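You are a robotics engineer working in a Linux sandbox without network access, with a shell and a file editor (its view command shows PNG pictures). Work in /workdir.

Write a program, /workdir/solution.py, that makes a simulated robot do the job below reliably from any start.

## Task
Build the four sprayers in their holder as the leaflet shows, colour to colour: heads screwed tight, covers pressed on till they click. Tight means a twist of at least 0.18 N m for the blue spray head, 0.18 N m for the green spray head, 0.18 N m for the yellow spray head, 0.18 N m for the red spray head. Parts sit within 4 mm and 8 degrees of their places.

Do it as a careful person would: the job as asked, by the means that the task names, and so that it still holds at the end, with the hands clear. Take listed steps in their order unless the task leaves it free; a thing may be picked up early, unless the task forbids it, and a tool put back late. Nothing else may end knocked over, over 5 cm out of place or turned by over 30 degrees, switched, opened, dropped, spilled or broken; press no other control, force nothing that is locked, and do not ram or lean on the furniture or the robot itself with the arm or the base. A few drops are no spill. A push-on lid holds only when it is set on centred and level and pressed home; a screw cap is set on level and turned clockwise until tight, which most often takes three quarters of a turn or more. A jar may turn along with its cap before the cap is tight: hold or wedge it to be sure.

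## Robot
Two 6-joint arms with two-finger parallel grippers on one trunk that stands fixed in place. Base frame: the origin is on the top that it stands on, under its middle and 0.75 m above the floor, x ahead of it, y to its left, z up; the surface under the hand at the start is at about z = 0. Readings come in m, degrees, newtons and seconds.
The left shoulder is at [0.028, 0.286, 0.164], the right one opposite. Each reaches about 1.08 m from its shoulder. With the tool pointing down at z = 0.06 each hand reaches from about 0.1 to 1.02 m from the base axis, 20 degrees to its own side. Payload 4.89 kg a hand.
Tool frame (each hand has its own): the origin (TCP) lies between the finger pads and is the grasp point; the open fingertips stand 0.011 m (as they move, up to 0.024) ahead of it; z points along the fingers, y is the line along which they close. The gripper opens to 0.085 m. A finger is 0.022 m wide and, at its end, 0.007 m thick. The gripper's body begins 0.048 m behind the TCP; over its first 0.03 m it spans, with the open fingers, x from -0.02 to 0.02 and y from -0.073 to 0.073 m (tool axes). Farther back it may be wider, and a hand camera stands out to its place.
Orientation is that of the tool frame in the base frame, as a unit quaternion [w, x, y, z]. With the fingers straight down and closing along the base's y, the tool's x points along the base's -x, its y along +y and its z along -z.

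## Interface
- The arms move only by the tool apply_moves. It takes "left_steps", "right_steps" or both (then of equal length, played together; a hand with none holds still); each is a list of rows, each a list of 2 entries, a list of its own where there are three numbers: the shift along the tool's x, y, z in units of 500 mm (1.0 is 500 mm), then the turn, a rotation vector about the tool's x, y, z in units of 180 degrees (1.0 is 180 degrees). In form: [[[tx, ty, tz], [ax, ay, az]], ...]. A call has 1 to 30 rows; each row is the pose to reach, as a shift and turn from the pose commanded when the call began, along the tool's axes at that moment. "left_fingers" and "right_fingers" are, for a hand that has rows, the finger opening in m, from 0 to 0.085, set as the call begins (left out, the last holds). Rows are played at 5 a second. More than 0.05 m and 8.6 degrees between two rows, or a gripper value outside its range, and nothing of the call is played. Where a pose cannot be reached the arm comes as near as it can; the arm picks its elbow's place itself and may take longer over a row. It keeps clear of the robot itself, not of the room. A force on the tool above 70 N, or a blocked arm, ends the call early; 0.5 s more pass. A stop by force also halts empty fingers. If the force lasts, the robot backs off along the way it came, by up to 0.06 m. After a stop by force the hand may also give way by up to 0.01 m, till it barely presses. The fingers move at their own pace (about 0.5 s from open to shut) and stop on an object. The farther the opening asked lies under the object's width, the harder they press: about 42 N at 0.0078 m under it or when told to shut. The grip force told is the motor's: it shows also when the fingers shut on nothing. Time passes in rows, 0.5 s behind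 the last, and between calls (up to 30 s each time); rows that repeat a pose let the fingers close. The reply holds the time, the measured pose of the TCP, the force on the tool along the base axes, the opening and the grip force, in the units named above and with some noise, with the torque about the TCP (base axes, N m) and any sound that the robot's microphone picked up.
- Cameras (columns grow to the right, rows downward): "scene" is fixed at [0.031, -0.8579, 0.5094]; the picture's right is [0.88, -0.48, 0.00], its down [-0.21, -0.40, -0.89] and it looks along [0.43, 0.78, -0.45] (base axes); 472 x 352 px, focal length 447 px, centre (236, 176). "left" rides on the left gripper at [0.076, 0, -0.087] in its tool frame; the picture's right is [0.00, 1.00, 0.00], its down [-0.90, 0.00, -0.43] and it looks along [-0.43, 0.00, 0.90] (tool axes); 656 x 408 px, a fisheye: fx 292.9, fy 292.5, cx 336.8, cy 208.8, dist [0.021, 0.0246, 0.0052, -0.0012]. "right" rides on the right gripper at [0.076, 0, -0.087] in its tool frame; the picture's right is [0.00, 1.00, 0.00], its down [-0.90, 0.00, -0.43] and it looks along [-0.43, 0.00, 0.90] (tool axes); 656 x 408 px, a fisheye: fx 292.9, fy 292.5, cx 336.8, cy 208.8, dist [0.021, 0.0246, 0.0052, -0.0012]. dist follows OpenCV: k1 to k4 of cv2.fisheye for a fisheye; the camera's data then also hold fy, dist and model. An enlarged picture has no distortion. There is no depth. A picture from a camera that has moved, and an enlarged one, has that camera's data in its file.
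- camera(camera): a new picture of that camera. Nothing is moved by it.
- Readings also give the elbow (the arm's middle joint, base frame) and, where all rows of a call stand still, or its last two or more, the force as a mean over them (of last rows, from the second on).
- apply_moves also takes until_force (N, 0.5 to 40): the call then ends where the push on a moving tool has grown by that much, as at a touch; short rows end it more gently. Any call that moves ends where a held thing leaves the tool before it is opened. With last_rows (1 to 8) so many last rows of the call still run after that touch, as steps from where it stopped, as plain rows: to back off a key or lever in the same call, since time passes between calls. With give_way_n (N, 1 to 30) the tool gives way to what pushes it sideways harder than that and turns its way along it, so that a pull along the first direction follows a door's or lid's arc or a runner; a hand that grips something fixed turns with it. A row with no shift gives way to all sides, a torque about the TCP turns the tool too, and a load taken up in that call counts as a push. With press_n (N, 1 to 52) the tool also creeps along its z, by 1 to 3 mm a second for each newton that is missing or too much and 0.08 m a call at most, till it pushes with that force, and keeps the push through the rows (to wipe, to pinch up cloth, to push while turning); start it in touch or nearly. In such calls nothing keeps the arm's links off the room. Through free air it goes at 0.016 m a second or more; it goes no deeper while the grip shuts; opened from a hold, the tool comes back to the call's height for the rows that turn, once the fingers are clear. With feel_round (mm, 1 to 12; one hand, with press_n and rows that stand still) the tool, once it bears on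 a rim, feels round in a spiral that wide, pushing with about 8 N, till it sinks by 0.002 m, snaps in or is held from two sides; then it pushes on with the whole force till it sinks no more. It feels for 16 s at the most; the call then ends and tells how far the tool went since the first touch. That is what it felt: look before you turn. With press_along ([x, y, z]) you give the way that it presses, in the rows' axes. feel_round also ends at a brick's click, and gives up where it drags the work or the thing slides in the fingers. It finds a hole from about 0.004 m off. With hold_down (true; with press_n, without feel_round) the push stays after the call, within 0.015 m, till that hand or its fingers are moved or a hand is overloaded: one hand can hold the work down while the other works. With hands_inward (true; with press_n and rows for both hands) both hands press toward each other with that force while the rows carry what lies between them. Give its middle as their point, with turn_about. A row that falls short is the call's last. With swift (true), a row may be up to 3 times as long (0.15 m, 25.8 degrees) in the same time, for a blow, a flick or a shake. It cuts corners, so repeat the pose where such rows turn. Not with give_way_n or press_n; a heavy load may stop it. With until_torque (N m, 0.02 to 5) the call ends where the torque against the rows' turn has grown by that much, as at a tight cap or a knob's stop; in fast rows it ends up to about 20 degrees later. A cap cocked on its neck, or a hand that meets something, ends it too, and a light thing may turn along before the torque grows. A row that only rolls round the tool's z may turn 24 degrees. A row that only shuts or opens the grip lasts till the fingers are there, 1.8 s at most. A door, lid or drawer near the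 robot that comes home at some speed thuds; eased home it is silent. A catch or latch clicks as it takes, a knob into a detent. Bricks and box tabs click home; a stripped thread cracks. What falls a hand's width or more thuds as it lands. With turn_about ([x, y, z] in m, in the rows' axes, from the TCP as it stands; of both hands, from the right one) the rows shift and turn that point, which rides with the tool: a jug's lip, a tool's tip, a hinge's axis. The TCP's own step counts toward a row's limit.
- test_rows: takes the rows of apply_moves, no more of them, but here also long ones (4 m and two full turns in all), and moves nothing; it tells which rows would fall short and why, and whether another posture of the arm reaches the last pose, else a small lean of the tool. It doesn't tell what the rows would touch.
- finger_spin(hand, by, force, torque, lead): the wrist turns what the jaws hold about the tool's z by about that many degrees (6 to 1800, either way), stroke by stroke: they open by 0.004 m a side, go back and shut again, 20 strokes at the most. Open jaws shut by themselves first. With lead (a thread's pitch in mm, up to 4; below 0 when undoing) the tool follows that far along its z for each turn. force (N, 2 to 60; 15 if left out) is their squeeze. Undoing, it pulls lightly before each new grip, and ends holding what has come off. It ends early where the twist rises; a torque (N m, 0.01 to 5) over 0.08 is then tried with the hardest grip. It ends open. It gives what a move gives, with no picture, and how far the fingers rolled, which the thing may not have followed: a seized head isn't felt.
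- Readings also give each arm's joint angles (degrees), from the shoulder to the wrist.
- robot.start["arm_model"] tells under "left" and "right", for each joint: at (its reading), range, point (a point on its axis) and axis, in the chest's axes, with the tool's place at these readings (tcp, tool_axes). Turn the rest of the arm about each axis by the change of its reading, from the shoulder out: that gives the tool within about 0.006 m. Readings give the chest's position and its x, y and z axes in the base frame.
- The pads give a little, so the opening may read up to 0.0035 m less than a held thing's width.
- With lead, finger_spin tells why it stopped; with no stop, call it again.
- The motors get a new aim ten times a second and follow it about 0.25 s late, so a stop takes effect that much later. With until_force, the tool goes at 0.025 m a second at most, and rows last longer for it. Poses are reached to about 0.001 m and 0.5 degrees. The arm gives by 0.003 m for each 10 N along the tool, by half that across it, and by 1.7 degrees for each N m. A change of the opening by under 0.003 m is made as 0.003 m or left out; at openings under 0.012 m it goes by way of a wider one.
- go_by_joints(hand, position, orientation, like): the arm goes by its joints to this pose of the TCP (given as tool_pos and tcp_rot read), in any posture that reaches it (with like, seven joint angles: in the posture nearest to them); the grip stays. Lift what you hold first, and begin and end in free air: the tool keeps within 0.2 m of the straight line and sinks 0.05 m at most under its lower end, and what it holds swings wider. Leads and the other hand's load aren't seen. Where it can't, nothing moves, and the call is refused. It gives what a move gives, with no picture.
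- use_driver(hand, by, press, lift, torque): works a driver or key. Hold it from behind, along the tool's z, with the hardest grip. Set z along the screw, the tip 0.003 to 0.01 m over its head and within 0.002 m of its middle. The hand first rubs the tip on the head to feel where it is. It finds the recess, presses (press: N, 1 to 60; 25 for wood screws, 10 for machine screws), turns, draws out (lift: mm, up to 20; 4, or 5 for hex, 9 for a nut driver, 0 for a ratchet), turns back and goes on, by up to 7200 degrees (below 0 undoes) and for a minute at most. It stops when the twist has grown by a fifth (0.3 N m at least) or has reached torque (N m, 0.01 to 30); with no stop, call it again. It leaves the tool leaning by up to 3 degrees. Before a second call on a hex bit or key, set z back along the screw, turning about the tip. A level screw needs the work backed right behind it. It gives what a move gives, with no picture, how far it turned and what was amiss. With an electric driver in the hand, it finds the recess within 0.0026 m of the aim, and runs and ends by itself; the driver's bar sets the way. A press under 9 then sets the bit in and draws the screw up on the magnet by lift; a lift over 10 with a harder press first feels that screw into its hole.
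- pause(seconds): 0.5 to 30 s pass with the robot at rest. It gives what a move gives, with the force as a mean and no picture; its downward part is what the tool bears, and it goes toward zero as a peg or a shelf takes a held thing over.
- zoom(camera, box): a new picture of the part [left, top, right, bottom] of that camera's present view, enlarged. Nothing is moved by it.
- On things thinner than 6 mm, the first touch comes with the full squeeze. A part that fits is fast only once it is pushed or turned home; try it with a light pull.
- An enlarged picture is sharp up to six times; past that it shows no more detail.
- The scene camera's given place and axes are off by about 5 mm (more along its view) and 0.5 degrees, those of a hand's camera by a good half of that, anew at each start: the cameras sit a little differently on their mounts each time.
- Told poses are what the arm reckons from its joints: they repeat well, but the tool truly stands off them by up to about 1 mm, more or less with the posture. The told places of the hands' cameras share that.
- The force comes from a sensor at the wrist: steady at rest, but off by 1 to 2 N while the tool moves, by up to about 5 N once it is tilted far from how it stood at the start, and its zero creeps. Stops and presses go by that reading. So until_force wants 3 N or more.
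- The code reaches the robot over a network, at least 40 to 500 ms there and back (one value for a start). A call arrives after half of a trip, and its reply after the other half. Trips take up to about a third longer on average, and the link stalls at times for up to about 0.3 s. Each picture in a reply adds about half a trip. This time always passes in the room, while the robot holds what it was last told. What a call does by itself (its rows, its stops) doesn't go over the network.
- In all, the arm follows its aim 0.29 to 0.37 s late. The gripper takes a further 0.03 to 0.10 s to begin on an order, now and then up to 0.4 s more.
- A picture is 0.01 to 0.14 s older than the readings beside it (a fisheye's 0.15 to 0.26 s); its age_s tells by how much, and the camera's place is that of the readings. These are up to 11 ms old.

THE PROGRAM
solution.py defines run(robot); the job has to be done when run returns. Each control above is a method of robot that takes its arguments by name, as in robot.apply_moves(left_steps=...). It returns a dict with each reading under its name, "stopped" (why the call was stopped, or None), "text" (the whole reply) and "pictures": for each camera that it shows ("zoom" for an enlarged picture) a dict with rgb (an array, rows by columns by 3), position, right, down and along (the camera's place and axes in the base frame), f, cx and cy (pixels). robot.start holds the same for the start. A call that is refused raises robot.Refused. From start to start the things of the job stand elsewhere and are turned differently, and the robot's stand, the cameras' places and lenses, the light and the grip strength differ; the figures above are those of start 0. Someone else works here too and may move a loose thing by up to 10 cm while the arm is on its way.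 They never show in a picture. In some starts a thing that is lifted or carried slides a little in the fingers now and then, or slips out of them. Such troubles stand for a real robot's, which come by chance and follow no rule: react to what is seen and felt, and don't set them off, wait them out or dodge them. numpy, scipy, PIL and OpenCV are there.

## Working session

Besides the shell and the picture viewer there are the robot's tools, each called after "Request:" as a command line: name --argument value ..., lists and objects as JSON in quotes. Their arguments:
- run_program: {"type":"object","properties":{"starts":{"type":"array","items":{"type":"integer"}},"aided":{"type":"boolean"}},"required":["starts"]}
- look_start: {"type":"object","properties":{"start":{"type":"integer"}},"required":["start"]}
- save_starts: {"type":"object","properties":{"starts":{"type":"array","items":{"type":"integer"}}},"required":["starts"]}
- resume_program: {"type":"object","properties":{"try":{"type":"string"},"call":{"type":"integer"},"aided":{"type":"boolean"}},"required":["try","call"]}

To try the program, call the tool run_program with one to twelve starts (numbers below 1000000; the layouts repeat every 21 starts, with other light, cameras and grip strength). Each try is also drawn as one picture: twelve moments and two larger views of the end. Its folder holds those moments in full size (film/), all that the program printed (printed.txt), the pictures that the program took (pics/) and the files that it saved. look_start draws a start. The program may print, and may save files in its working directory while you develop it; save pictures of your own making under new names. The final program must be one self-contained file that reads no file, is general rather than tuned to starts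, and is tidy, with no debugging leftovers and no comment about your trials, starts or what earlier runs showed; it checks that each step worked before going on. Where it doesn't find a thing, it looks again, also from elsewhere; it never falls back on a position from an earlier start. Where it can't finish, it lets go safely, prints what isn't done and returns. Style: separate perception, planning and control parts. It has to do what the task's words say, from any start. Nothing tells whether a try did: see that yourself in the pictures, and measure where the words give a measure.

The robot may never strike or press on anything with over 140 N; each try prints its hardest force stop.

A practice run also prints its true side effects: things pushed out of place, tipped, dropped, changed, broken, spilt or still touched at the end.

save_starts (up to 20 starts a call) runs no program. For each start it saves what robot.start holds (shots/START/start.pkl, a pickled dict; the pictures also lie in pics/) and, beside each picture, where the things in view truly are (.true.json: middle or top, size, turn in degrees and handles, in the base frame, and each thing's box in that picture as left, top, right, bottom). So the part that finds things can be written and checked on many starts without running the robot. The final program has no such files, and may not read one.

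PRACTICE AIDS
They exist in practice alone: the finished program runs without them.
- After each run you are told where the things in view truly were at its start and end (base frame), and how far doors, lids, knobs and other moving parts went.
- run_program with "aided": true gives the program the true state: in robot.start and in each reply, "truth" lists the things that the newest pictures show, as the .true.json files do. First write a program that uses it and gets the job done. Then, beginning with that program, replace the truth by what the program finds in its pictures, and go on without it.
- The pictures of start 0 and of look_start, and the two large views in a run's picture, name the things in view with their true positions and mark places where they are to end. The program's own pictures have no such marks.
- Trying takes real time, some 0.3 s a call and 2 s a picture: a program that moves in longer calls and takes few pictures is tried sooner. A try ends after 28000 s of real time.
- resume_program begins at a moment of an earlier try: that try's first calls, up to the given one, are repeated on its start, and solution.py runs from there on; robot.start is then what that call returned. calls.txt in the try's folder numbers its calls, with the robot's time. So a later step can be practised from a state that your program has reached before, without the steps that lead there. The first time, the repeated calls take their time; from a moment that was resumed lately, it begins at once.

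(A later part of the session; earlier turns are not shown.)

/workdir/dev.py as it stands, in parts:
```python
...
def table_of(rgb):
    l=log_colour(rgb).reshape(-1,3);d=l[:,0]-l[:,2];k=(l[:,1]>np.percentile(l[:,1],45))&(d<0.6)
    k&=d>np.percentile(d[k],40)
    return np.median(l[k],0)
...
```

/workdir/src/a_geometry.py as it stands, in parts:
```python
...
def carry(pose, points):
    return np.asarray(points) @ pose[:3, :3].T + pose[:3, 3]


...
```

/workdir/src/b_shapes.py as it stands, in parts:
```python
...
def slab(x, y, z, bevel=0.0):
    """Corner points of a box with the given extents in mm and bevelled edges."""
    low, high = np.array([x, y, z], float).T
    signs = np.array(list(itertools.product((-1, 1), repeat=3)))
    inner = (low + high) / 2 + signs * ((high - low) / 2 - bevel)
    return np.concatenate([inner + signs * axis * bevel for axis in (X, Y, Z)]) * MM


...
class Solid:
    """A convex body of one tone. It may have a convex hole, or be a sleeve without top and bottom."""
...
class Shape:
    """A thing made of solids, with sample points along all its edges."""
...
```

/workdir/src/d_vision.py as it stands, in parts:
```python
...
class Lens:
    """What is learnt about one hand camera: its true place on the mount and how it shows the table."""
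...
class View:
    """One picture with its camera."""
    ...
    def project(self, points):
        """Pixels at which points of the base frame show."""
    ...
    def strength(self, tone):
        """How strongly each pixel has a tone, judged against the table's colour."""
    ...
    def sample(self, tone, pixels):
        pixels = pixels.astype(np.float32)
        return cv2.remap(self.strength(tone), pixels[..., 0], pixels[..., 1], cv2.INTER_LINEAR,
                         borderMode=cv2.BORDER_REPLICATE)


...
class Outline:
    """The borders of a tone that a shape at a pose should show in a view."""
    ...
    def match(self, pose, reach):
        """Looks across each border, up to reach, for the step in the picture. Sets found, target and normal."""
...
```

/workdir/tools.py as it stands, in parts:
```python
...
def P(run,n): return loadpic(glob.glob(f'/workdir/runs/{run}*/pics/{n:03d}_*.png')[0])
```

```bash
cd /workdir; cat src/a_geometry.py src/b_shapes.py src/d_vision.py
```

```text
"""Builds four colour-coded sprayers in their holder.

The file has four parts: models (what the things and the robot look like),
perception (what the pictures show), planning (where the arms may go) and
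control (what the arms do). Lengths are in metres, angles in degrees unless a
name says otherwise, and a pose is a 4 x 4 matrix in the robot's base frame.
"""
import itertools
from functools import lru_cache

import cv2
import numpy as np
from scipy.spatial import ConvexHull
from scipy.spatial.transform import Rotation

cv2.setNumThreads(1)

MM = 0.001
X, Y, Z = np.eye(3)


def unit(v):
    return v / np.maximum(np.linalg.norm(v, axis=-1, keepdims=True), 1e-12)


def shift(x=0.0, y=0.0, z=0.0):
    pose = np.eye(4)
    pose[:3, 3] = x, y, z
    return pose


def turn(axis, degrees):
    pose = np.eye(4)
    pose[:3, :3] = Rotation.from_rotvec(np.asarray(axis, float) * degrees, degrees=True).as_matrix()
    return pose


def inverse(pose):
    back = np.eye(4)
    back[:3, :3] = pose[:3, :3].T
    back[:3, 3] = -pose[:3, :3].T @ pose[:3, 3]
    return back


def carry(pose, points):
    return np.asarray(points) @ pose[:3, :3].T + pose[:3, 3]


def rotation_vector(pose):
    return Rotation.from_matrix(pose[:3, :3]).as_rotvec(degrees=True)


def angle_between(a, b):
    return float(np.degrees(np.arccos(np.clip(unit(a) @ unit(b), -1, 1))))


def heading(pose):
    return float(np.degrees(np.arctan2(pose[1, 0], pose[0, 0])))


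def wrapped(degrees, period=360):
    return (degrees + period / 2) % period - period / 2


def nudged(pose, step):
    """The pose after a shift (step[:3]) and a turn in radians (step[3:]) in its own axes."""
    return pose @ shift(*step[:3]) @ turn(step[3:], np.degrees(1))


def between(a, b, share):
    """The pose a share of the way along the straight move from a to b."""
    step = inverse(a) @ b
    return a @ shift(*step[:3, 3] * share) @ turn(rotation_vector(step), share)


def separation(a, b):
    """Distance and angle between two poses."""
    step = inverse(a) @ b
    return float(np.linalg.norm(step[:3, 3])), float(np.linalg.norm(rotation_vector(step)))


# ======================================================================
# Models
# ======================================================================

COLOURS = ("blue", "green", "yellow", "red")
OWN, WHITE, BLACK, GREY, CLEAR = "own colour", "white", "black", "grey", "clear"


def slab(x, y, z, bevel=0.0):
    """Corner points of a box with the given extents in mm and bevelled edges."""
    low, high = np.array([x, y, z], float).T
    signs = np.array(list(itertools.product((-1, 1), repeat=3)))
    inner = (low + high) / 2 + signs * ((high - low) / 2 - bevel)
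    return np.concatenate([inner + signs * axis * bevel for axis in (X, Y, Z)]) * MM


def spindle(*profile, at=(0, 0), sides=32):
    """Points of a round body from (radius, height) pairs in mm."""
    a = np.linspace(0, 2 * np.pi, sides, endpoint=False)
    return np.concatenate([np.c_[at[0] + r * np.cos(a), at[1] + r * np.sin(a), np.full(sides, z)]
                           for r, z in profile]) * MM


def rounded(length, width, radius, z):
    """Points of an upright prism with rounded corners, in mm."""
    a = np.radians([90 * k + step for k in range(4) for step in np.linspace(0, 90, 6)])
    centres = np.repeat([[1, 1], [-1, 1], [-1, -1], [1, -1]], 6, axis=0) * [length / 2 - radius, width / 2 - radius]
    outline = centres + radius * np.c_[np.cos(a), np.sin(a)]
    return np.concatenate([np.c_[outline, np.full(len(a), height)] for height in z]) * MM


class Hull:
    """The planes and edges of the convex hull of some points."""

    def __init__(self, points):
        hull = ConvexHull(points)
        self.corners = points[hull.vertices]
        self.planes = np.unique(hull.equations.round(6), axis=0)
        edges = [(*np.delete(hull.simplices[face], k), face, other)
                 for face, others in enumerate(hull.neighbors) for k, other in enumerate(others)
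                 if face < other and hull.equations[face, :3] @ hull.equations[other, :3] < 0.99999]
        start, end, face, other = np.array(edges).T
        self.edges = points[start], points[end], hull.equations[face, :3], hull.equations[other, :3]

    def span(self, origin, rays):
        """Where rays enter and leave the hull, and the plane through which they enter."""
        rate = rays @ self.planes[:, :3].T
        rate[np.abs(rate) < 1e-12] = 1e-12
        reach = -(self.planes[:, :3] @ origin + self.planes[:, 3]) / rate
        entries = np.where(rate < 0, reach, -np.inf)
        return entries.max(1), np.where(rate > 0, reach, np.inf).min(1), entries.argmax(1)


class Solid:
    """A convex body of one tone. It may have a convex hole, or be a sleeve without top and bottom."""

    def __init__(self, points, tone, hole=None, sleeve=False, corner=0.0):
        self.hull, self.tone, self.sleeve = Hull(points), tone, sleeve
        self.hole = None if hole is None else Hull(hole)
        low, high = points.min(0), points.max(0)
        self.centre, self.half = (low + high) / 2, (high - low) / 2
        self.corner = min(corner * MM, *self.half[:2])

    def edges(self):
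        start, end, one, other = self.hull.edges
        if self.sleeve:
            one, other = (np.where(np.abs(n[:, 2:]) > 0.9, 0, n) for n in (one, other))
        if self.hole is None:
            return start, end, one, other
        a, b, *normals = self.hole.edges
        rim = (np.abs(a[:, 2] - b[:, 2]) < 1e-6) & (np.abs(a[:, 2] - self.centre[2]) > self.half[2] - 1e-5)
        normals = [np.where(np.abs(n[:, 2:]) > 0.9, n, -n) for n in normals]
        return tuple(np.concatenate([outer, inner[rim]]) for outer, inner in zip((start, end, one, other), (a, b, *normals)))

    def depth(self, origin, rays):
        enter, leave, plane = self.hull.span(origin, rays)
        if self.hole is not None:
            hole_in, hole_out, _ = self.hole.span(origin, rays)
            enter = np.where((hole_in < enter + 1e-5) & (enter < hole_out), hole_out + 1e-5, enter)
        hit = (enter < leave) & (enter > 0)
        if self.sleeve:
            hit &= np.abs(self.hull.planes[plane, 2]) < 0.9
        return np.where(hit, enter, np.inf)


class Shape:
    """A thing made of solids, with sample points along all its edges."""

    def __init__(self, *solids, spacing=1.5 * MM):
        self.solids = solids
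        self.opaque = [solid for solid in solids if solid.tone != CLEAR]
        self.corners = np.concatenate([solid.hull.corners for solid in solids])
        self.centre = (self.corners.min(0) + self.corners.max(0)) / 2
        self.radius = np.linalg.norm(self.corners - self.centre, axis=1).max()
        self.tones = np.array([solid.tone for solid in self.opaque] + [""])
        samples = []
        for index, solid in enumerate(self.opaque):
            start, end, one, other = solid.edges()
            length = np.linalg.norm(end - start, axis=1)
            count = np.maximum(1, np.round(length / spacing)).astype(int)
            edge = np.repeat(np.arange(len(count)), count)
            share = np.concatenate([(np.arange(n) + 0.5) / n for n in count])[:, None]
            samples.append((start[edge] + share * (end - start)[edge], unit(end - start)[edge], one[edge],
                            other[edge], (length / count)[edge], np.full(len(edge), index)))
        self.points, self.tangents, self.one, self.other, self.lengths, self.owners = map(np.concatenate, zip(*samples))

    def cast(self, origin, rays):
        """Depth of the first hit along each ray and the index of the solid that is hit (-1 for none)."""
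        depths = np.array([solid.depth(origin, rays) for solid in self.opaque])
        depth = depths.min(0)
        return depth, np.where(np.isfinite(depth), depths.argmin(0), -1)


# ======================================================================
# Perception
# ======================================================================

TABLE_TINT = np.array([0.10, 0.02, -0.12])
TONE_RAMPS = {"red": (0.20, 0.40), "green": (0.04, 0.20), "blue": (0.12, 0.30), "yellow": (0.30, 0.60),
              BLACK: (0.7, 1.3), GREY: (0.25, 0.55)}


def log_colour(rgb):
    return np.log(np.asarray(rgb, np.float32) + 12)


class Lens:
    """What is learnt about one hand camera: its true place on the mount and how it shows the table."""

    def __init__(self):
        self.correction = np.eye(4)
        self.table = None


class View:
    """One picture with its camera."""

    def __init__(self, picture, lens, blockers=()):
        self.lens, self.blockers = lens, blockers
        self.rgb = np.asarray(picture["rgb"], np.uint8)
        self.focal = np.array([picture["f"], picture.get("fy", picture["f"])])
        self.middle = np.array([picture["cx"], picture["cy"]])
        self.distortion = picture["dist"] if picture.get("model") == "fisheye" else None
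        self.told = shift(*picture["position"])
        self.told[:3, :3] = Rotation.from_matrix(np.array([picture[k] for k in ("right", "down", "along")]).T).as_matrix()
        self.maps = {}

    @property
    def pose(self):
        return self.told @ self.lens.correction

    def project(self, points):
        """Pixels at which points of the base frame show."""
        local = carry(inverse(self.pose), points)
        across, depth = local[..., :2], local[..., 2:]
        if self.distortion is None:
            return self.middle + self.focal * across / np.maximum(depth, 1e-4)
        radius = np.maximum(np.linalg.norm(across, axis=-1, keepdims=True), 1e-9)
        theta = np.arctan2(radius, depth)
        bent = theta * np.polyval([*self.distortion[::-1], 1], theta ** 2)
        return self.middle + self.focal * across * bent / radius

    def rays(self, pixels):
        """Directions in the base frame along which pixels look."""
        across = (np.asarray(pixels, float) - self.middle) / self.focal
        depth = np.ones_like(across[..., :1])
        if self.distortion is not None:
            bent = theta = np.maximum(np.linalg.norm(across, axis=-1, keepdims=True), 1e-9)
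            for _ in range(6):
                theta = bent / np.polyval([*self.distortion[::-1], 1], theta ** 2)
            across, depth = across * np.sin(theta) / bent, np.cos(theta)
        return unit(np.concatenate([across, depth], -1)) @ self.pose[:3, :3].T

    def on_level(self, pixels, height):
        """Points at the given height that pixels show."""
        rays, origin = self.rays(pixels), self.pose[:3, 3]
        return origin + rays * (height - origin[2]) / np.minimum(rays[..., 2:], -1e-3)

    def shows(self, pixels, margin=3):
        size = np.array(self.rgb.shape[1::-1])
        return np.all((pixels >= margin) & (pixels < size - 1 - margin), axis=-1)

    def strength(self, tone):
        """How strongly each pixel has a tone, judged against the table's colour."""
        if tone not in self.maps:
            relative = log_colour(cv2.GaussianBlur(self.rgb, (0, 0), 0.6)) - self.lens.table
            r, g, b = np.moveaxis(relative + TABLE_TINT, -1, 0)
            if tone == "red":
                value = r - g - 0.4 * np.maximum(g - b, 0)
            elif tone == "green":
                value = g - np.maximum(r, b)
            elif tone == "blue":
                value = b - np.maximum(r, g)
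            elif tone == "yellow":
                value = np.minimum(r, g) - b - 1.5 * np.maximum(np.abs(r - g - 0.15) - 0.17, 0)
            elif tone == BLACK:
                value = -relative.max(-1)
            else:
                value = np.minimum(b - r + 0.22, 0.3) * 2 - relative[..., 1] * 0.3
            self.maps[tone] = value.astype(np.float32)
        return self.maps[tone]

    def sample(self, tone, pixels):
        pixels = pixels.astype(np.float32)
        return cv2.remap(self.strength(tone), pixels[..., 0], pixels[..., 1], cv2.INTER_LINEAR,
                         borderMode=cv2.BORDER_REPLICATE)


def membership(tone, strength):
    low, high = TONE_RAMPS[tone]
    return np.clip((strength - low) / (high - low), 0, 1)


class Outline:
    """The borders of a tone that a shape at a pose should show in a view."""

    def __init__(self, view, shape, pose, tone, others=(), most=220):
        self.view, self.tone = view, tone
        eye = carry(inverse(pose), view.pose[:3, 3])
        sight = shape.points - eye
        facing = [np.einsum("ij,ij->i", normal, sight) < 0 for normal in (shape.one, shape.other)]
        index = np.flatnonzero(facing[0] != facing[1])
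        index = index[view.shows(view.project(carry(pose, shape.points[index])), 5)]
        if len(index) > most:
            run = np.cumsum(shape.lengths[index])
            index = index[np.unique(np.searchsorted(run, np.linspace(0, run[-1], most + 2)[1:-1]))]
        sight = sight[index]
        distance = np.linalg.norm(sight, axis=1)
        side = unit(np.cross(shape.tangents[index], sight))
        wanted = np.isin(shape.tones, (tone, OWN) if tone in COLOURS else (tone,))
        ends = [shape.cast(eye, unit(sight + sign * 0.5 * MM * side)) for sign in (-1, 1)]
        (depth_a, solid_a), (depth_b, solid_b) = ends
        own = shape.owners[index]
        keep = (wanted[solid_a] != wanted[solid_b]) & ((solid_a == own) | (solid_b == own))
        keep &= np.minimum(depth_a, depth_b) > distance - 6 * MM
        side *= np.where(wanted[solid_a], 1, -1)[:, None]
        for other, other_pose in (*view.blockers, *others):
            keep[keep] = ~self._hidden(other, inverse(other_pose) @ pose, eye, shape.points[index][keep], side[keep])
        self.points, self.outward, self.distance = shape.points[index][keep], side[keep], distance[keep]
        self.tangents = shape.tangents[index][keep]

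    @staticmethod
    def _hidden(other, relative, eye, points, side):
        eye = carry(relative, eye)
        hidden = np.zeros(len(points), bool)
        for offset in (-MM, MM):
            sight = carry(relative, points + offset * side) - eye
            near = np.linalg.norm(np.cross(other.centre - eye, unit(sight)), axis=1) < other.radius
            if near.any():
                hidden[near] |= other.cast(eye, unit(sight[near]))[0] < np.linalg.norm(sight[near], axis=1) + MM
        return hidden

    def match(self, pose, reach):
        """Looks across each border, up to reach, for the step in the picture. Sets found, target and normal."""
        view = self.view
        pixels = view.project(carry(pose, self.points))
        along = unit(view.project(carry(pose, self.points + 0.1 * MM * self.tangents)) - pixels)
        outward = view.project(carry(pose, self.points + 0.1 * MM * self.outward)) - pixels
        self.normal = along[:, ::-1] * [1, -1]
        rate = np.einsum("ij,ij->i", self.normal, outward) / (0.1 * MM)
        self.normal *= np.where(rate < 0, -1, 1)[:, None]
        self.scale = np.maximum(np.abs(rate), 1.0)
        self.found, self.target = np.zeros(len(pixels), bool), pixels
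        if not len(pixels):
            return self
        span = int(np.clip(reach * np.median(self.scale), 3, 90))
        offsets = np.arange(-span - 4, span + 5)
        line = pixels[:, None] + offsets[:, None] * self.normal[:, None]
        profile = sum(view.sample(self.tone, line + k * along[:, None]) for k in (-1, 0, 1)) / 3
        member = membership(self.tone, profile)
        count = 2 * span + 1
        step = sum(member[:, 4 - k:4 - k + count] - member[:, 4 + k:4 + k + count] for k in (1, 2, 3)) / 3
        best = (step * (1 - 0.5 * np.abs(offsets[4:-4]) / span)).argmax(1)
        rows = np.arange(len(best))
        window = profile[rows[:, None], best[:, None] + np.arange(9)]
        inner, outer = window[:, :3].max(1, keepdims=True), window[:, 7:].mean(1, keepdims=True)
        inner = np.minimum(inner, outer + 0.9)
        share = np.clip((window - outer) / np.maximum(inner - outer, 1e-3), 0, 1)
        share[:, :2] = 1
        place = offsets[best] + np.clip(2 * share - 0.5, 0, 1).sum(1) - 0.5
        self.target = pixels + place[:, None] * self.normal
        self.found = (step[rows, best] > 0.3) & view.shows(self.target)
        return self

    def errors(self, pose):
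        """How far each matched step lies outside its border, in m."""
        pixels = self.view.project(carry(pose, self.points))
        return np.einsum("ij,ij->i", self.normal, self.target - pixels) / self.scale

    def slopes(self, pose):
        """How the borders move outward with a step of the pose (see nudged)."""
        pixels = self.view.project(carry(pose, self.points))
        moved = self.view.project(carry(pose, self.points + 1e-5 * np.eye(3)[:, None])) - pixels
        linear = np.einsum("kij,ij->ik", moved, self.normal) / (1e-5 * self.scale[:, None])
        return np.c_[linear, np.cross(self.points, linear)]


def tukey(errors, width):
    return np.clip(1 - (errors / width) ** 2, 0, 1) ** 2
```

```bash
cd /workdir; cat dev.py m_holder.py tools.py exp/lib0.py exp/e4.py
```

```text
import glob,os,json,pickle,sys,time
for _f in sorted(glob.glob('/workdir/src/*.py')): exec(compile(open(_f).read(),_f,'exec'))
from tools import montage,loadpic,P,plane_view
np.set_printoptions(precision=4,suppress=True,linewidth=200)
def table_of(rgb):
    l=log_colour(rgb).reshape(-1,3);d=l[:,0]-l[:,2];k=(l[:,1]>np.percentile(l[:,1],45))&(d<0.6)
    k&=d>np.percentile(d[k],40)
    return np.median(l[k],0)
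def draw(view,outs,pose,scale=1,im=None):
    im=cv2.resize(view.rgb,None,fx=scale,fy=scale,interpolation=cv2.INTER_CUBIC) if im is None else im
    for o in outs:
        px=view.project(carry(pose,o.points))
        for p,t,f in zip(px,o.target,o.found):
            c=lambda a:tuple(((a+0.5)*scale*16-8).astype(int).tolist())
            cv2.circle(im,c(p),16,(255,0,255) if f else (255,255,255),-1,cv2.LINE_AA,4)
            if f: cv2.line(im,c(p),c(t),(0,255,255),1,cv2.LINE_AA,4)
    return im
from dev import *
from scipy.optimize import least_squares
lens=Lens()
ids=[3,5,6,8,9,10,13,14,15,17,18,19,22,23,24,26,27,28,31,32,33,35,36,37,40,41,42,44,45,46,49,50,51]
views=[View(P('007',n),lens) for n in ids];lens.table=table_of(views[1].rgb);print(np.exp(lens.table)-12)
def holder(a):
    pitch,L,y0,y1,top,H,W,LL=a
    s=[Solid(slab((-LL,LL),(-W,W),(0,H),0.5),GREY)]
    for k,c in enumerate(COLOURS):
        x=(k-1.5)*pitch
        s.append(Solid(slab((x-L/2,x+L/2),(y0,y1),(top-0.3,top)),c))
    return Shape(*s)
a=np.array([110,60,-37,-28,40.4,40,39,213.])
T=shift(0.347,-0.021,0)@turn(Z,-90)
for it,reach in enumerate([8,6,4,2,1.5,1,1]):
    sh=holder(a)
    outs=[[Outline(v,sh,T,c).match(T,reach*MM) for c in COLOURS] for v in views]
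    def pts(o,k,d):
        p=o.points.copy();x=(k-1.5)*a[0]*MM
        p[:,0]=(p[:,0]-x)*(a[1]+d[1])/a[1]+x+(k-1.5)*d[0]*MM
        m=(a[2]+a[3])/2*MM;p[:,1]=(p[:,1]-m)*(1+d[2]/(a[3]-a[2]))+m
        p[:,2]+=d[3]*MM;return p
    C0=lens.correction.copy()
    def res(x,per=False):
        lens.correction=nudged(C0,x[:6]*MM);Tt=nudged(T,np.r_[x[6:8],0,0,0,x[8]]*MM)
        r=[]
        for os_ in outs:
            rr=[]
            for k,o in enumerate(os_):
                px=o.view.project(carry(Tt,pts(o,k,x[9:])))
                rr.append((np.einsum('ij,ij->i',o.normal,o.target-px)/o.scale)[o.found]/MM)
            r.append(np.concatenate(rr))
        return r if per else np.concatenate(r)
    s=least_squares(res,np.zeros(13),loss='soft_l1',f_scale=reach/4);x=s.x;r=res(x,True)
    T=nudged(T,np.r_[x[6:8],0,0,0,x[8]]*MM);a[0]+=x[9];a[1]+=x[10];a[2]-=x[11]/2;a[3]+=x[11]/2;a[4]+=x[12];a[5]=a[4]-0.4
    print(it,a,T[:3,3],heading(T),lens.correction[:3,3]/MM,rotation_vector(lens.correction),np.median(np.abs(s.fun)))
for n,rr,os_ in zip(ids,r,outs):
    J=np.concatenate([o.slopes(T)[o.found] for o in os_])[:,:2];d=np.linalg.lstsq(J,rr,rcond=None)[0]
    print(n,len(rr),np.median(np.abs(rr)).round(3),d.round(2),np.median(np.abs(rr-J@d)).round(3))
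pickle.dump((lens.correction,T),open('tmp/cal18.pkl','wb'))
ims=[]
for i in (1,4,13,31,25,10):
    v=views[i];o=Outline(v,sh,T,GREY).match(T,2*MM);ims.append(draw(v,outs[i]+[o],T))
montage(ims,3,'tmp/a.png')
import pickle, json, numpy as np, cv2, glob, os
def start(i): return pickle.load(open(f'/workdir/shots/{i}/start.pkl','rb'))
def montage(ims, cols, path, scale=1.0):
    h=max(i.shape[0] for i in ims); w=max(i.shape[1] for i in ims)
    rows=(len(ims)+cols-1)//cols
    M=np.zeros((rows*h,cols*w,3),np.uint8)
    for k,i in enumerate(ims):
        M[(k//cols)*h:(k//cols)*h+i.shape[0],(k%cols)*w:(k%cols)*w+i.shape[1]]=i
    if scale!=1: M=cv2.resize(M,None,fx=scale,fy=scale,interpolation=cv2.INTER_AREA if scale<1 else cv2.INTER_CUBIC)
    cv2.imwrite(path,M[:,:,::-1])
def project(p,X):
    X=np.asarray(X,float)-p['position']
    x=X@p['right'];y=X@p['down'];z=X@p['along']
    if p.get('model')=='fisheye':
        r=np.hypot(x,y);th=np.arctan2(r,z);k=p['dist'];t2=th*th
        s=th*(1+t2*(k[0]+t2*(k[1]+t2*(k[2]+t2*k[3]))))/np.maximum(r,1e-9)
        return np.stack([p['cx']+p['f']*x*s,p['cy']+p['fy']*y*s],-1)
    z=np.maximum(z,1e-6)
    return np.stack([p['cx']+p['f']*x/z,p['cy']+p['f']*y/z],-1)
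def ortho(p,xr,yr,z=0,res=0.002):
    xs=np.arange(xr[1],xr[0],-res);ys=np.arange(yr[1],yr[0],-res)
    X=np.stack(np.broadcast_arrays(xs[:,None],ys[None,:],z),-1)
    uv=project(p,X).astype(np.float32)
    return cv2.remap(p['rgb'],uv[...,0],uv[...,1],cv2.INTER_CUBIC)
def loadpic(path):
    p=json.load(open(path.replace('.png','.json')))
    p={k:(np.array(v) if isinstance(v,list) else v) for k,v in p.items()}
    p['rgb']=cv2.imread(path)[:,:,::-1].copy();return p
def plane_view(p,o,u,v,ur,vr,res,grid=0.01,lab=0.02):
    """picture on the plane o+a*u+b*v; a to the right, b upward"""
    a=np.arange(ur[0],ur[1],res);b=np.arange(vr[1],vr[0],-res)
    X=np.array(o)+a[None,:,None]*np.array(u)+b[:,None,None]*np.array(v)
    uv=project(p,X).astype(np.float32)
    im=cv2.remap(p['rgb'],uv[...,0],uv[...,1],cv2.INTER_CUBIC);ov=im.copy()
    for t in np.arange(np.ceil(ur[0]/grid)*grid,ur[1],grid):
        x=int(round((t-ur[0])/res));cv2.line(ov,(x,0),(x,im.shape[0]),(255,0,255),1)
    for t in np.arange(np.ceil(vr[0]/grid)*grid,vr[1],grid):
        y=int(round((vr[1]-t)/res));cv2.line(ov,(0,y),(im.shape[1],y),(255,0,255),1)
    im=cv2.addWeighted(im,0.75,ov,0.25,0)
    for t in np.arange(np.ceil(ur[0]/lab)*lab,ur[1],lab): cv2.putText(im,'%d'%round(t*1000),(int((t-ur[0])/res),12),0,0.4,(255,0,255))
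    for t in np.arange(np.ceil(vr[0]/lab)*lab,vr[1],lab): cv2.putText(im,'%d'%round(t*1000),(0,int((vr[1]-t)/res)),0,0.4,(255,0,255))
    return im
def P(run,n): return loadpic(glob.glob(f'/workdir/runs/{run}*/pics/{n:03d}_*.png')[0])
import numpy as np, pickle, time
from scipy.spatial.transform import Rotation as Rot
np.set_printoptions(precision=4,suppress=True,linewidth=200)
DOWN=np.diag([-1.,1,-1])
def Rz(a): return Rot.from_euler('z',a,degrees=True).as_matrix()
def Rx(a): return Rot.from_euler('x',a,degrees=True).as_matrix()
def Ry(a): return Rot.from_euler('y',a,degrees=True).as_matrix()
def down(yaw=0,pitch=0): return Rz(yaw)@DOWN@Ry(pitch)
def q2R(q): return Rot.from_quat([q[1],q[2],q[3],q[0]]).as_matrix()
class Arm:
    def __init__(s,robot,name):
        s.r=robot;s.n=name;s.last=robot.start;s.sync()
    def pose(s): return np.array(s.last[s.n+'_tool_pos']),q2R(s.last[s.n+'_tcp_rot'])
    def sync(s): s.p,s.R=s.pose()
    def get(s,k): return np.array(s.last[s.n+'_'+k])
    def go(s,p=None,R=None,fingers=None,step=0.045,astep=8,hold=0,verbose=True,**kw):
        p=s.p if p is None else np.array(p,float); R=s.R if R is None else R
        while True:
            d=s.R.T@(p-s.p); rv=Rot.from_matrix(s.R.T@R).as_rotvec(degrees=True)
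            n=max(1,int(np.ceil(np.linalg.norm(d)/step)),int(np.ceil(np.linalg.norm(rv)/astep)))
            m=min(n,30-hold)
            rows=[[list(d*k/n/0.5),list(rv*k/n/180)] for k in range(1,m+1)]
            if m==n: rows+= [rows[-1]]*hold
            a={s.n+'_steps':rows}
            if fingers is not None: a[s.n+'_fingers']=fingers
            s.last=s.r.apply_moves(**a,**kw)
            if s.last['stopped'] or kw.get('press_n') or kw.get('give_way_n'):
                s.sync();break
            s.p=s.p+s.R@d*m/n; s.R=s.R@Rot.from_rotvec(rv*m/n,degrees=True).as_matrix()
            if m==n:break
        if verbose: s.say()
        return s.last
    def say(s,tag=''):
        p,R=s.pose()
        print(tag,s.n,'t',s.last['time_s'],'p',p,'err',(p-s.p)*1000,'rerr',Rot.from_matrix(R@s.R.T).as_rotvec(degrees=True).round(2),'F',s.get('force'),'T',s.get('ft_torque'),'w',s.get('gripper_width'),s.get('grasp_force'),'q',s.get('joint angles'),s.last['stopped'],[l for l in s.last['text'].split('\n') if not l.startswith(('left_','right_','chest','time_s'))],list(s.last.get('pictures',{})))
    def view(s,pt,dist,yaw=0,pitch=0):
        R=down(yaw,pitch); cam=np.array(pt)-R@np.array([-0.43,0,0.903])*dist
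        s.go(cam-R@np.array([0.076,0,-0.087]),R)
    def pic(s): return s.r.camera(camera=s.n)['pictures'][s.n]
    def zoom(s,u=336.8,v=208.8,k=4):
        w=656/k/2;h=408/k/2
        r=s.r.zoom(camera=s.n,box=[u-w,v-h,u+w,v+h]);z=r['pictures']['zoom']
        print('zoom',{a:b for a,b in z.items() if a!='rgb'},z['rgb'].shape)
        return z
def ik(side,p,R):
    M=np.array([1,1 if side=='right' else -1,1.]);p=p*M;z=R[:,2]*M;x=R[:,0]*M
    W=p-0.242*z-np.array([0.06,-0.42,0.164]);r=np.hypot(W[0],W[1]);q1=np.arctan2(W[1],W[0])-np.arcsin(0.134/r)
    er=np.array([np.cos(q1),np.sin(q1),0]);el=np.array([-np.sin(q1),np.cos(q1),0])
    q6=np.arccos(z@el);n=(z-np.cos(q6)*el)/np.sin(q6);a5=np.cross(n,el);W1=W-0.134*el-0.1*a5
    u,v=W1@er,W1[2];d=np.hypot(u,v);q4=np.arccos((d*d-0.425**2-0.392**2)/(2*0.425*0.392))
    q2=np.arctan2(u,v)-np.arctan2(0.392*np.sin(q4),0.425+0.392*np.cos(q4))
    q5=q2+q4+np.pi/2-np.arctan2(a5@er,a5[2]);q7=np.arctan2(x@np.cross(z,-a5),x@-a5)
    B=np.array([0.06,-0.42,0.164]);E2=B+0.425*(np.sin(q2)*er+np.cos(q2)*np.array([0,0,1]))+0.007*el
    return np.degrees([q1,q2,0,q4,q5,q6,q7]),E2*M,(B+W1+0.007*el)*M
_go=Arm.go
def safe_go(s,p=None,R=None,**kw):
    p1=s.p if p is None else np.array(p,float);R1=s.R if R is None else R
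    rv=Rot.from_matrix(s.R.T@R1).as_rotvec();q7=None
    for t in np.linspace(0.1,1,19):
        q,E,W=ik(s.n,s.p+t*(p1-s.p),s.R@Rot.from_rotvec(rv*t).as_matrix())
        if not np.isfinite(q).all() or E[1]>0.48 or W[1]>0.472 or q[0]<-35 or abs(q[6])>173 or q[3]>150 or (q7 is not None and abs(q[6]-q7)>90):
            print('UNSAFE',s.n,p1,q,E,W);return None
        q7=q[6]
    return _go(s,p1,R1,**kw)
Arm.go=safe_go
def look_zoom(s,pt,k=4):
    p,R=s.pose();c=p+R@np.array([0.076,0,-0.087]);d=R.T@(np.array(pt)-c)
    x=d[1];y=d@np.array([-0.903,0,-0.43]);z=d@np.array([-0.43,0,0.903]);r=np.hypot(x,y)+1e-9;th=np.arctan2(r,z);th*=1+0.021*th**2+0.0246*th**4
    try: return s.zoom(336.8+292.9*th*x/r,208.8+292.5*th*y/r,k)
    except Exception as e: print('zoomfail',e)
Arm.zoom_at=look_zoom
def run(robot):
    L=Arm(robot,'left');R=Arm(robot,'right')
    L.go([0.55,0.33,0.42])
    c=np.array([0.35,-0.03,0.04])
    for yaw,pitch,d in ((0,25,0.42),(0,0,0.42),(80,25,0.42),(80,0,0.42),(165,25,0.42),(165,0,0.42),(80,10,0.55),(0,10,0.55),(-80,25,0.42),(-80,0,0.42),(0,-15,0.55)):
        R.view(c,d,yaw,pitch); R.zoom_at(c,2); R.zoom_at(c+[0,0.1,0],3.5);R.zoom_at(c-[0,0.1,0],3.5)
    c=np.array([0.37,-0.33,0.08])
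    for yaw,pitch,d in ((0,25,0.42),(0,-10,0.5),(80,-20,0.5),(-80,-25,0.45)):
        R.view(c,d,yaw,pitch); R.zoom_at(c,3); R.zoom_at([0.403,-0.33,0.145],6)
    c=np.array([0.62,-0.03,0.1])
    for yaw,pitch,d in ((0,0,0.55),(70,0,0.55)):
        R.view(c,d,yaw,pitch); R.zoom_at(c,1.7); R.pic()
    R.go([0.5,-0.3,0.4],down())
    c=np.array([0.37,0.3,0.01])
    for yaw,pitch,d in ((0,25,0.45),(90,0,0.45)):
        L.view(c,d,yaw,pitch); L.zoom_at(c,3);L.pic()
```

View /workdir/start0/pics/000_scene.png

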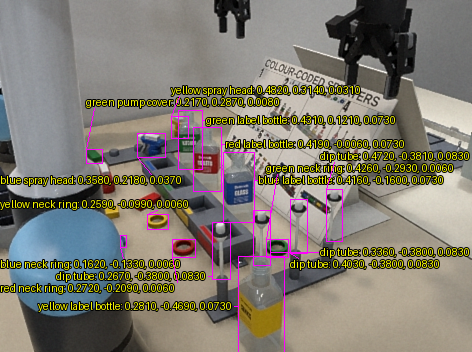

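```bash
cd /workdir; grep -n "start 18\|^18" -A17 tmp/truth.txt | head -40; ls runs/007_start18 runs/007_start18/film; ls runs/006_start18/pics | head -50
```

```text
runs/007_start18:
calls.txt
film
film.png
pics
printed.txt
solution.py

runs/007_start18/film:
00_0s.png
01_5s.png
02_12s.png
03_19s.png
04_26s.png
05_34s.png
06_41s.png
07_46s.png
08_54s.png
09_61s.png
10_67s.png
11_68s.png
000_left.json
000_left.png
000_right.json
000_right.png
000_scene.json
000_scene.png
001_zoom.json
001_zoom.png
002_zoom.json
002_zoom.png
003_zoom.json
003_zoom.png
004_zoom.json
004_zoom.png
```

View /workdir/tmp/a.png

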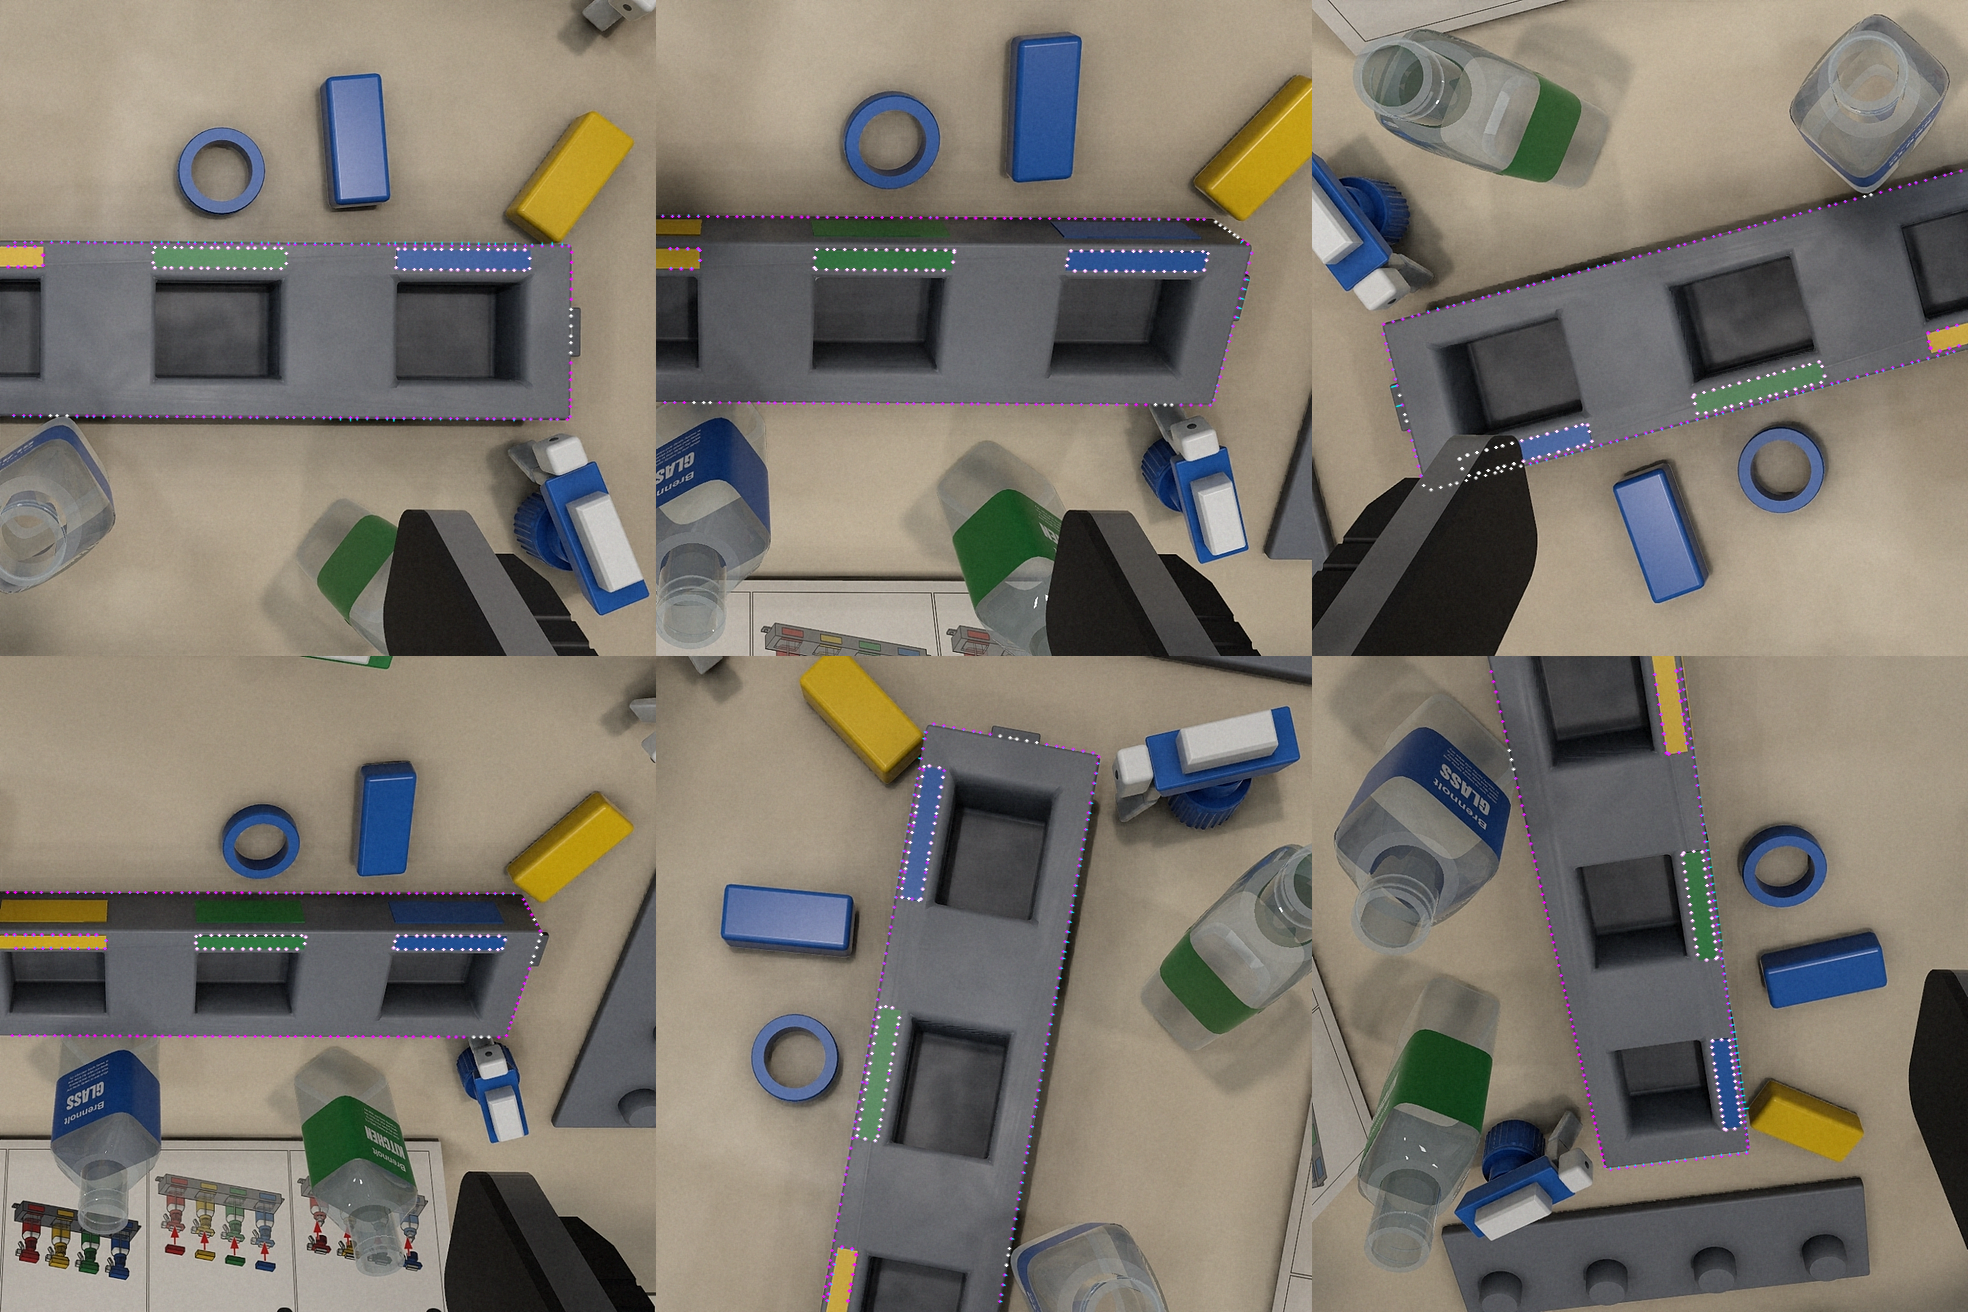

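```bash
cd /workdir; cat > tmp/t.py <<'E'
from dev import *
lens=Lens();v=View(P('007',5),lens);lens.table=table_of(v.rgb);print(np.exp(lens.table)-12)
for p in [(220,258),(460,258),(20,258),(330,300),(100,100),(356,150),(185,170),(570,170),(450,330)]:
    print(p,v.rgb[p[1],p[0]],{t:round(float(v.strength(t)[p[1],p[0]]),2) for t in (*COLOURS,BLACK,GREY)})
E
PYTHONPATH=. python3 tmp/t.py; head -c 1500 tmp/truth.txt
```

```text
--- 0
   blue label bottle [0.416, -0.16, 0.073] 168.0 0 [0.0, 0.146] 
   blue neck ring [0.162, -0.133, 0.006] -53.0 0 [0.0, 0.011] 
   blue pump cover [0.637, 0.198, 0.008] 100.0 0 [0.0, 0.016] 
   blue spray head [0.358, 0.218, 0.037] 124.0 0 [0.008, 0.066] 
   dip tube [0.267, -0.38, 0.083] -90.0 1 [0.008, 0.159] 
   green label bottle [0.431, 0.121, 0.073] 152.0 0 [0.0, 0.146] 
   green neck ring [0.426, -0.293, 0.006] -85.0 0 [0.0, 0.011] 
   green pump cover [0.217, 0.287, 0.008] 97.0 0 [0.0, 0.016] 
   red label bottle [0.419, -0.006, 0.073] 142.0 0 [0.0, 0.146] 
   red neck ring [0.272, -0.209, 0.006] -50.0 0 [0.0, 0.011] 
   yellow label bottle [0.281, -0.469, 0.073] 93.0 0 [0.0, 0.146] 
   yellow neck ring [0.259, -0.099, 0.006] 171.0 0 [0.0, 0.011] 
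   yellow spray head [0.482, 0.314, 0.031] -84.0 5 [-0.001, 0.064] 
--- 1
   blue label bottle [0.257, -0.196, 0.073] 106.0 0 [0.0, 0.146] 
   blue neck ring [0.138, -0.304, 0.006] -88.0 0 [0.0, 0.011] 
   blue pump cover [0.271, 0.054, 0.008] -15.0 0 [0.0, 0.016] 
   blue spray head [0.262, 0.154, 0.029] 130.0 0 [0.0, 0.058] 
   dip tube [0.267, -0.38, 0.083] -90.0 1 [0.008, 0.159] 
   green label bottle [0.543, 0.186, 0.073] 7.0 0 [0.0, 0.146] 
   green neck ring [0.139, -0.207, 0.006] 33.0 0 [0.0, 0.011] 
   green pump cover [0.107, -0.079, 0.008] 30.0 0 [0.0, 0.016] 
   green spray head [0.324, 0.357, 0.029] 2.0 0 [0.0, 0.058] 
   red label bottle [0.422, 0.126, 0.073] -9.0 0 [0.0, 0.146] 
   red neck ring [0.333, Traceback (most recent call last):
  File "/workdir/tmp/t.py", line 1, in <module>
    from dev import *
  File "/workdir/dev.py", line 2, in <module>
    for _f in sorted(glob.glob('/workdir/src/*.py')): exec(compile(open(_f).read(),_f,'exec'))
                                                      ~~~~^^^^^^^^^^^^^^^^^^^^^^^^^^^^^^^^^^^^
  File "/workdir/src/a_geometry.py", line 11, in <module>
    import cv2
ModuleNotFoundError: No module named 'cv2'
```

```bash
cd /workdir; echo $PYTHONPATH; cp tmp/t.py t.py; python3 t.py
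```

```text
[165. 152. 132.]
(220, 258) [ 98 140  99] {'blue': -0.31, 'green': 0.31, 'yellow': -0.45, 'red': -0.44, 'black': 0.07, 'grey': 0.47}
(460, 258) [ 70 100 157] {'blue': 0.39, 'green': -0.39, 'yellow': -1.12, 'red': -0.3, 'black': -0.16, 'grey': 0.71}
(20, 258) [208 175  77] {'blue': -0.92, 'green': -0.16, 'yellow': 0.75, 'red': -0.14, 'black': -0.23, 'grey': -1.44}
(330, 300) [113 114 118] {'blue': 0.03, 'green': -0.03, 'yellow': -0.03, 'red': -0.0, 'black': 0.1, 'grey': 0.59}
(100, 100) [177 165 145] {'blue': -0.21, 'green': -0.07, 'yellow': 0.14, 'red': 0.02, 'black': -0.07, 'grey': -0.01}
(356, 150) [126 137 181] {'blue': 0.24, 'green': -0.24, 'yellow': -0.41, 'red': -0.08, 'black': -0.28, 'grey': 0.63}
(185, 170) [ 98 119 170] {'blue': 0.31, 'green': -0.31, 'yellow': -0.71, 'red': -0.17, 'black': -0.23, 'grey': 0.67}
(570, 170) [194 159  41] {'blue': -1.38, 'green': -0.19, 'yellow': 1.18, 'red': -0.28, 'black': -0.16, 'grey': -2.32}
(450, 330) [77 74 76] {'blue': -0.0, 'green': -0.03, 'yellow': -0.03, 'red': 0.03, 'black': 0.5, 'grey': 0.64}
```

```bash
cd /workdir; cat > t.py <<'E'
from dev import *
lens=Lens();v=View(P('007',5),lens);lens.table=table_of(v.rgb)
lens.correction,T=pickle.load(open('tmp/cal18.pkl','rb'))
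s=[Solid(slab((-213,213),(-39,39),(0,40),0.5),GREY)]
for k,c in enumerate(COLOURS):
    x=(k-1.5)*110
    s.append(Solid(slab((x-30,x+30),(-37,-28),(40.1,40.4)),c))
sh=Shape(*s)
for c in COLOURS:
    o=Outline(v,sh,T,c).match(T,2*MM)
    print(c,len(o.points),o.found.sum())
    if len(o.points):
        px=v.project(carry(T,o.points));print(px[:2],o.normal[:2],o.outward[:2],v.sample(c,px[:2,None]+np.arange(-6,7)[:,None]*o.normal[:2,None]))
E
python3 t.py
```

```text
blue 33 33
[[407.4913 268.635 ]
 [417.5433 268.7022]] [[-0.0067  1.    ]
 [-0.0067  1.    ]] [[-0.      0.9978 -0.0657]
 [-0.      0.9978 -0.0657]] [[0.3629 0.3689 0.374  0.374  0.3695 0.3313 0.2474 0.1383 0.0602 0.0255 0.0173 0.018  0.02  ]
 [0.3803 0.3793 0.3825 0.384  0.3749 0.3312 0.2361 0.1297 0.0549 0.0213 0.0146 0.0154 0.0138]]
green 34 34
[[155.1911 266.9473]
 [165.2342 267.0144]] [[-0.0067  1.    ]
 [-0.0067  1.    ]] [[-0.      0.9978 -0.0657]
 [-0.      0.9978 -0.0657]] [[ 0.3103  0.3022  0.3017  0.3024  0.2852  0.2317  0.1536  0.0499 -0.002  -0.0257 -0.0288 -0.0309 -0.0386]
 [ 0.326   0.3237  0.3282  0.3242  0.3238  0.2911  0.2084  0.0886  0.0082 -0.0151 -0.0227 -0.029  -0.0211]]
yellow 10 10
[[ 41.9641 264.5162]
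 [ 42.031  254.474 ]] [[1.     0.0067]
 [1.     0.0067]] [[-0.999  -0.     -0.0438]
 [-0.999  -0.     -0.0438]] [[ 0.6713  0.6666  0.6678  0.6776  0.6674  0.5765  0.4373  0.2952  0.1039  0.0005 -0.0296 -0.0355 -0.0324]
 [ 0.7413  0.7541  0.7513  0.7457  0.7251  0.6541  0.5097  0.338   0.1316  0.0046 -0.0343 -0.0428 -0.0325]]
red 0 0
```

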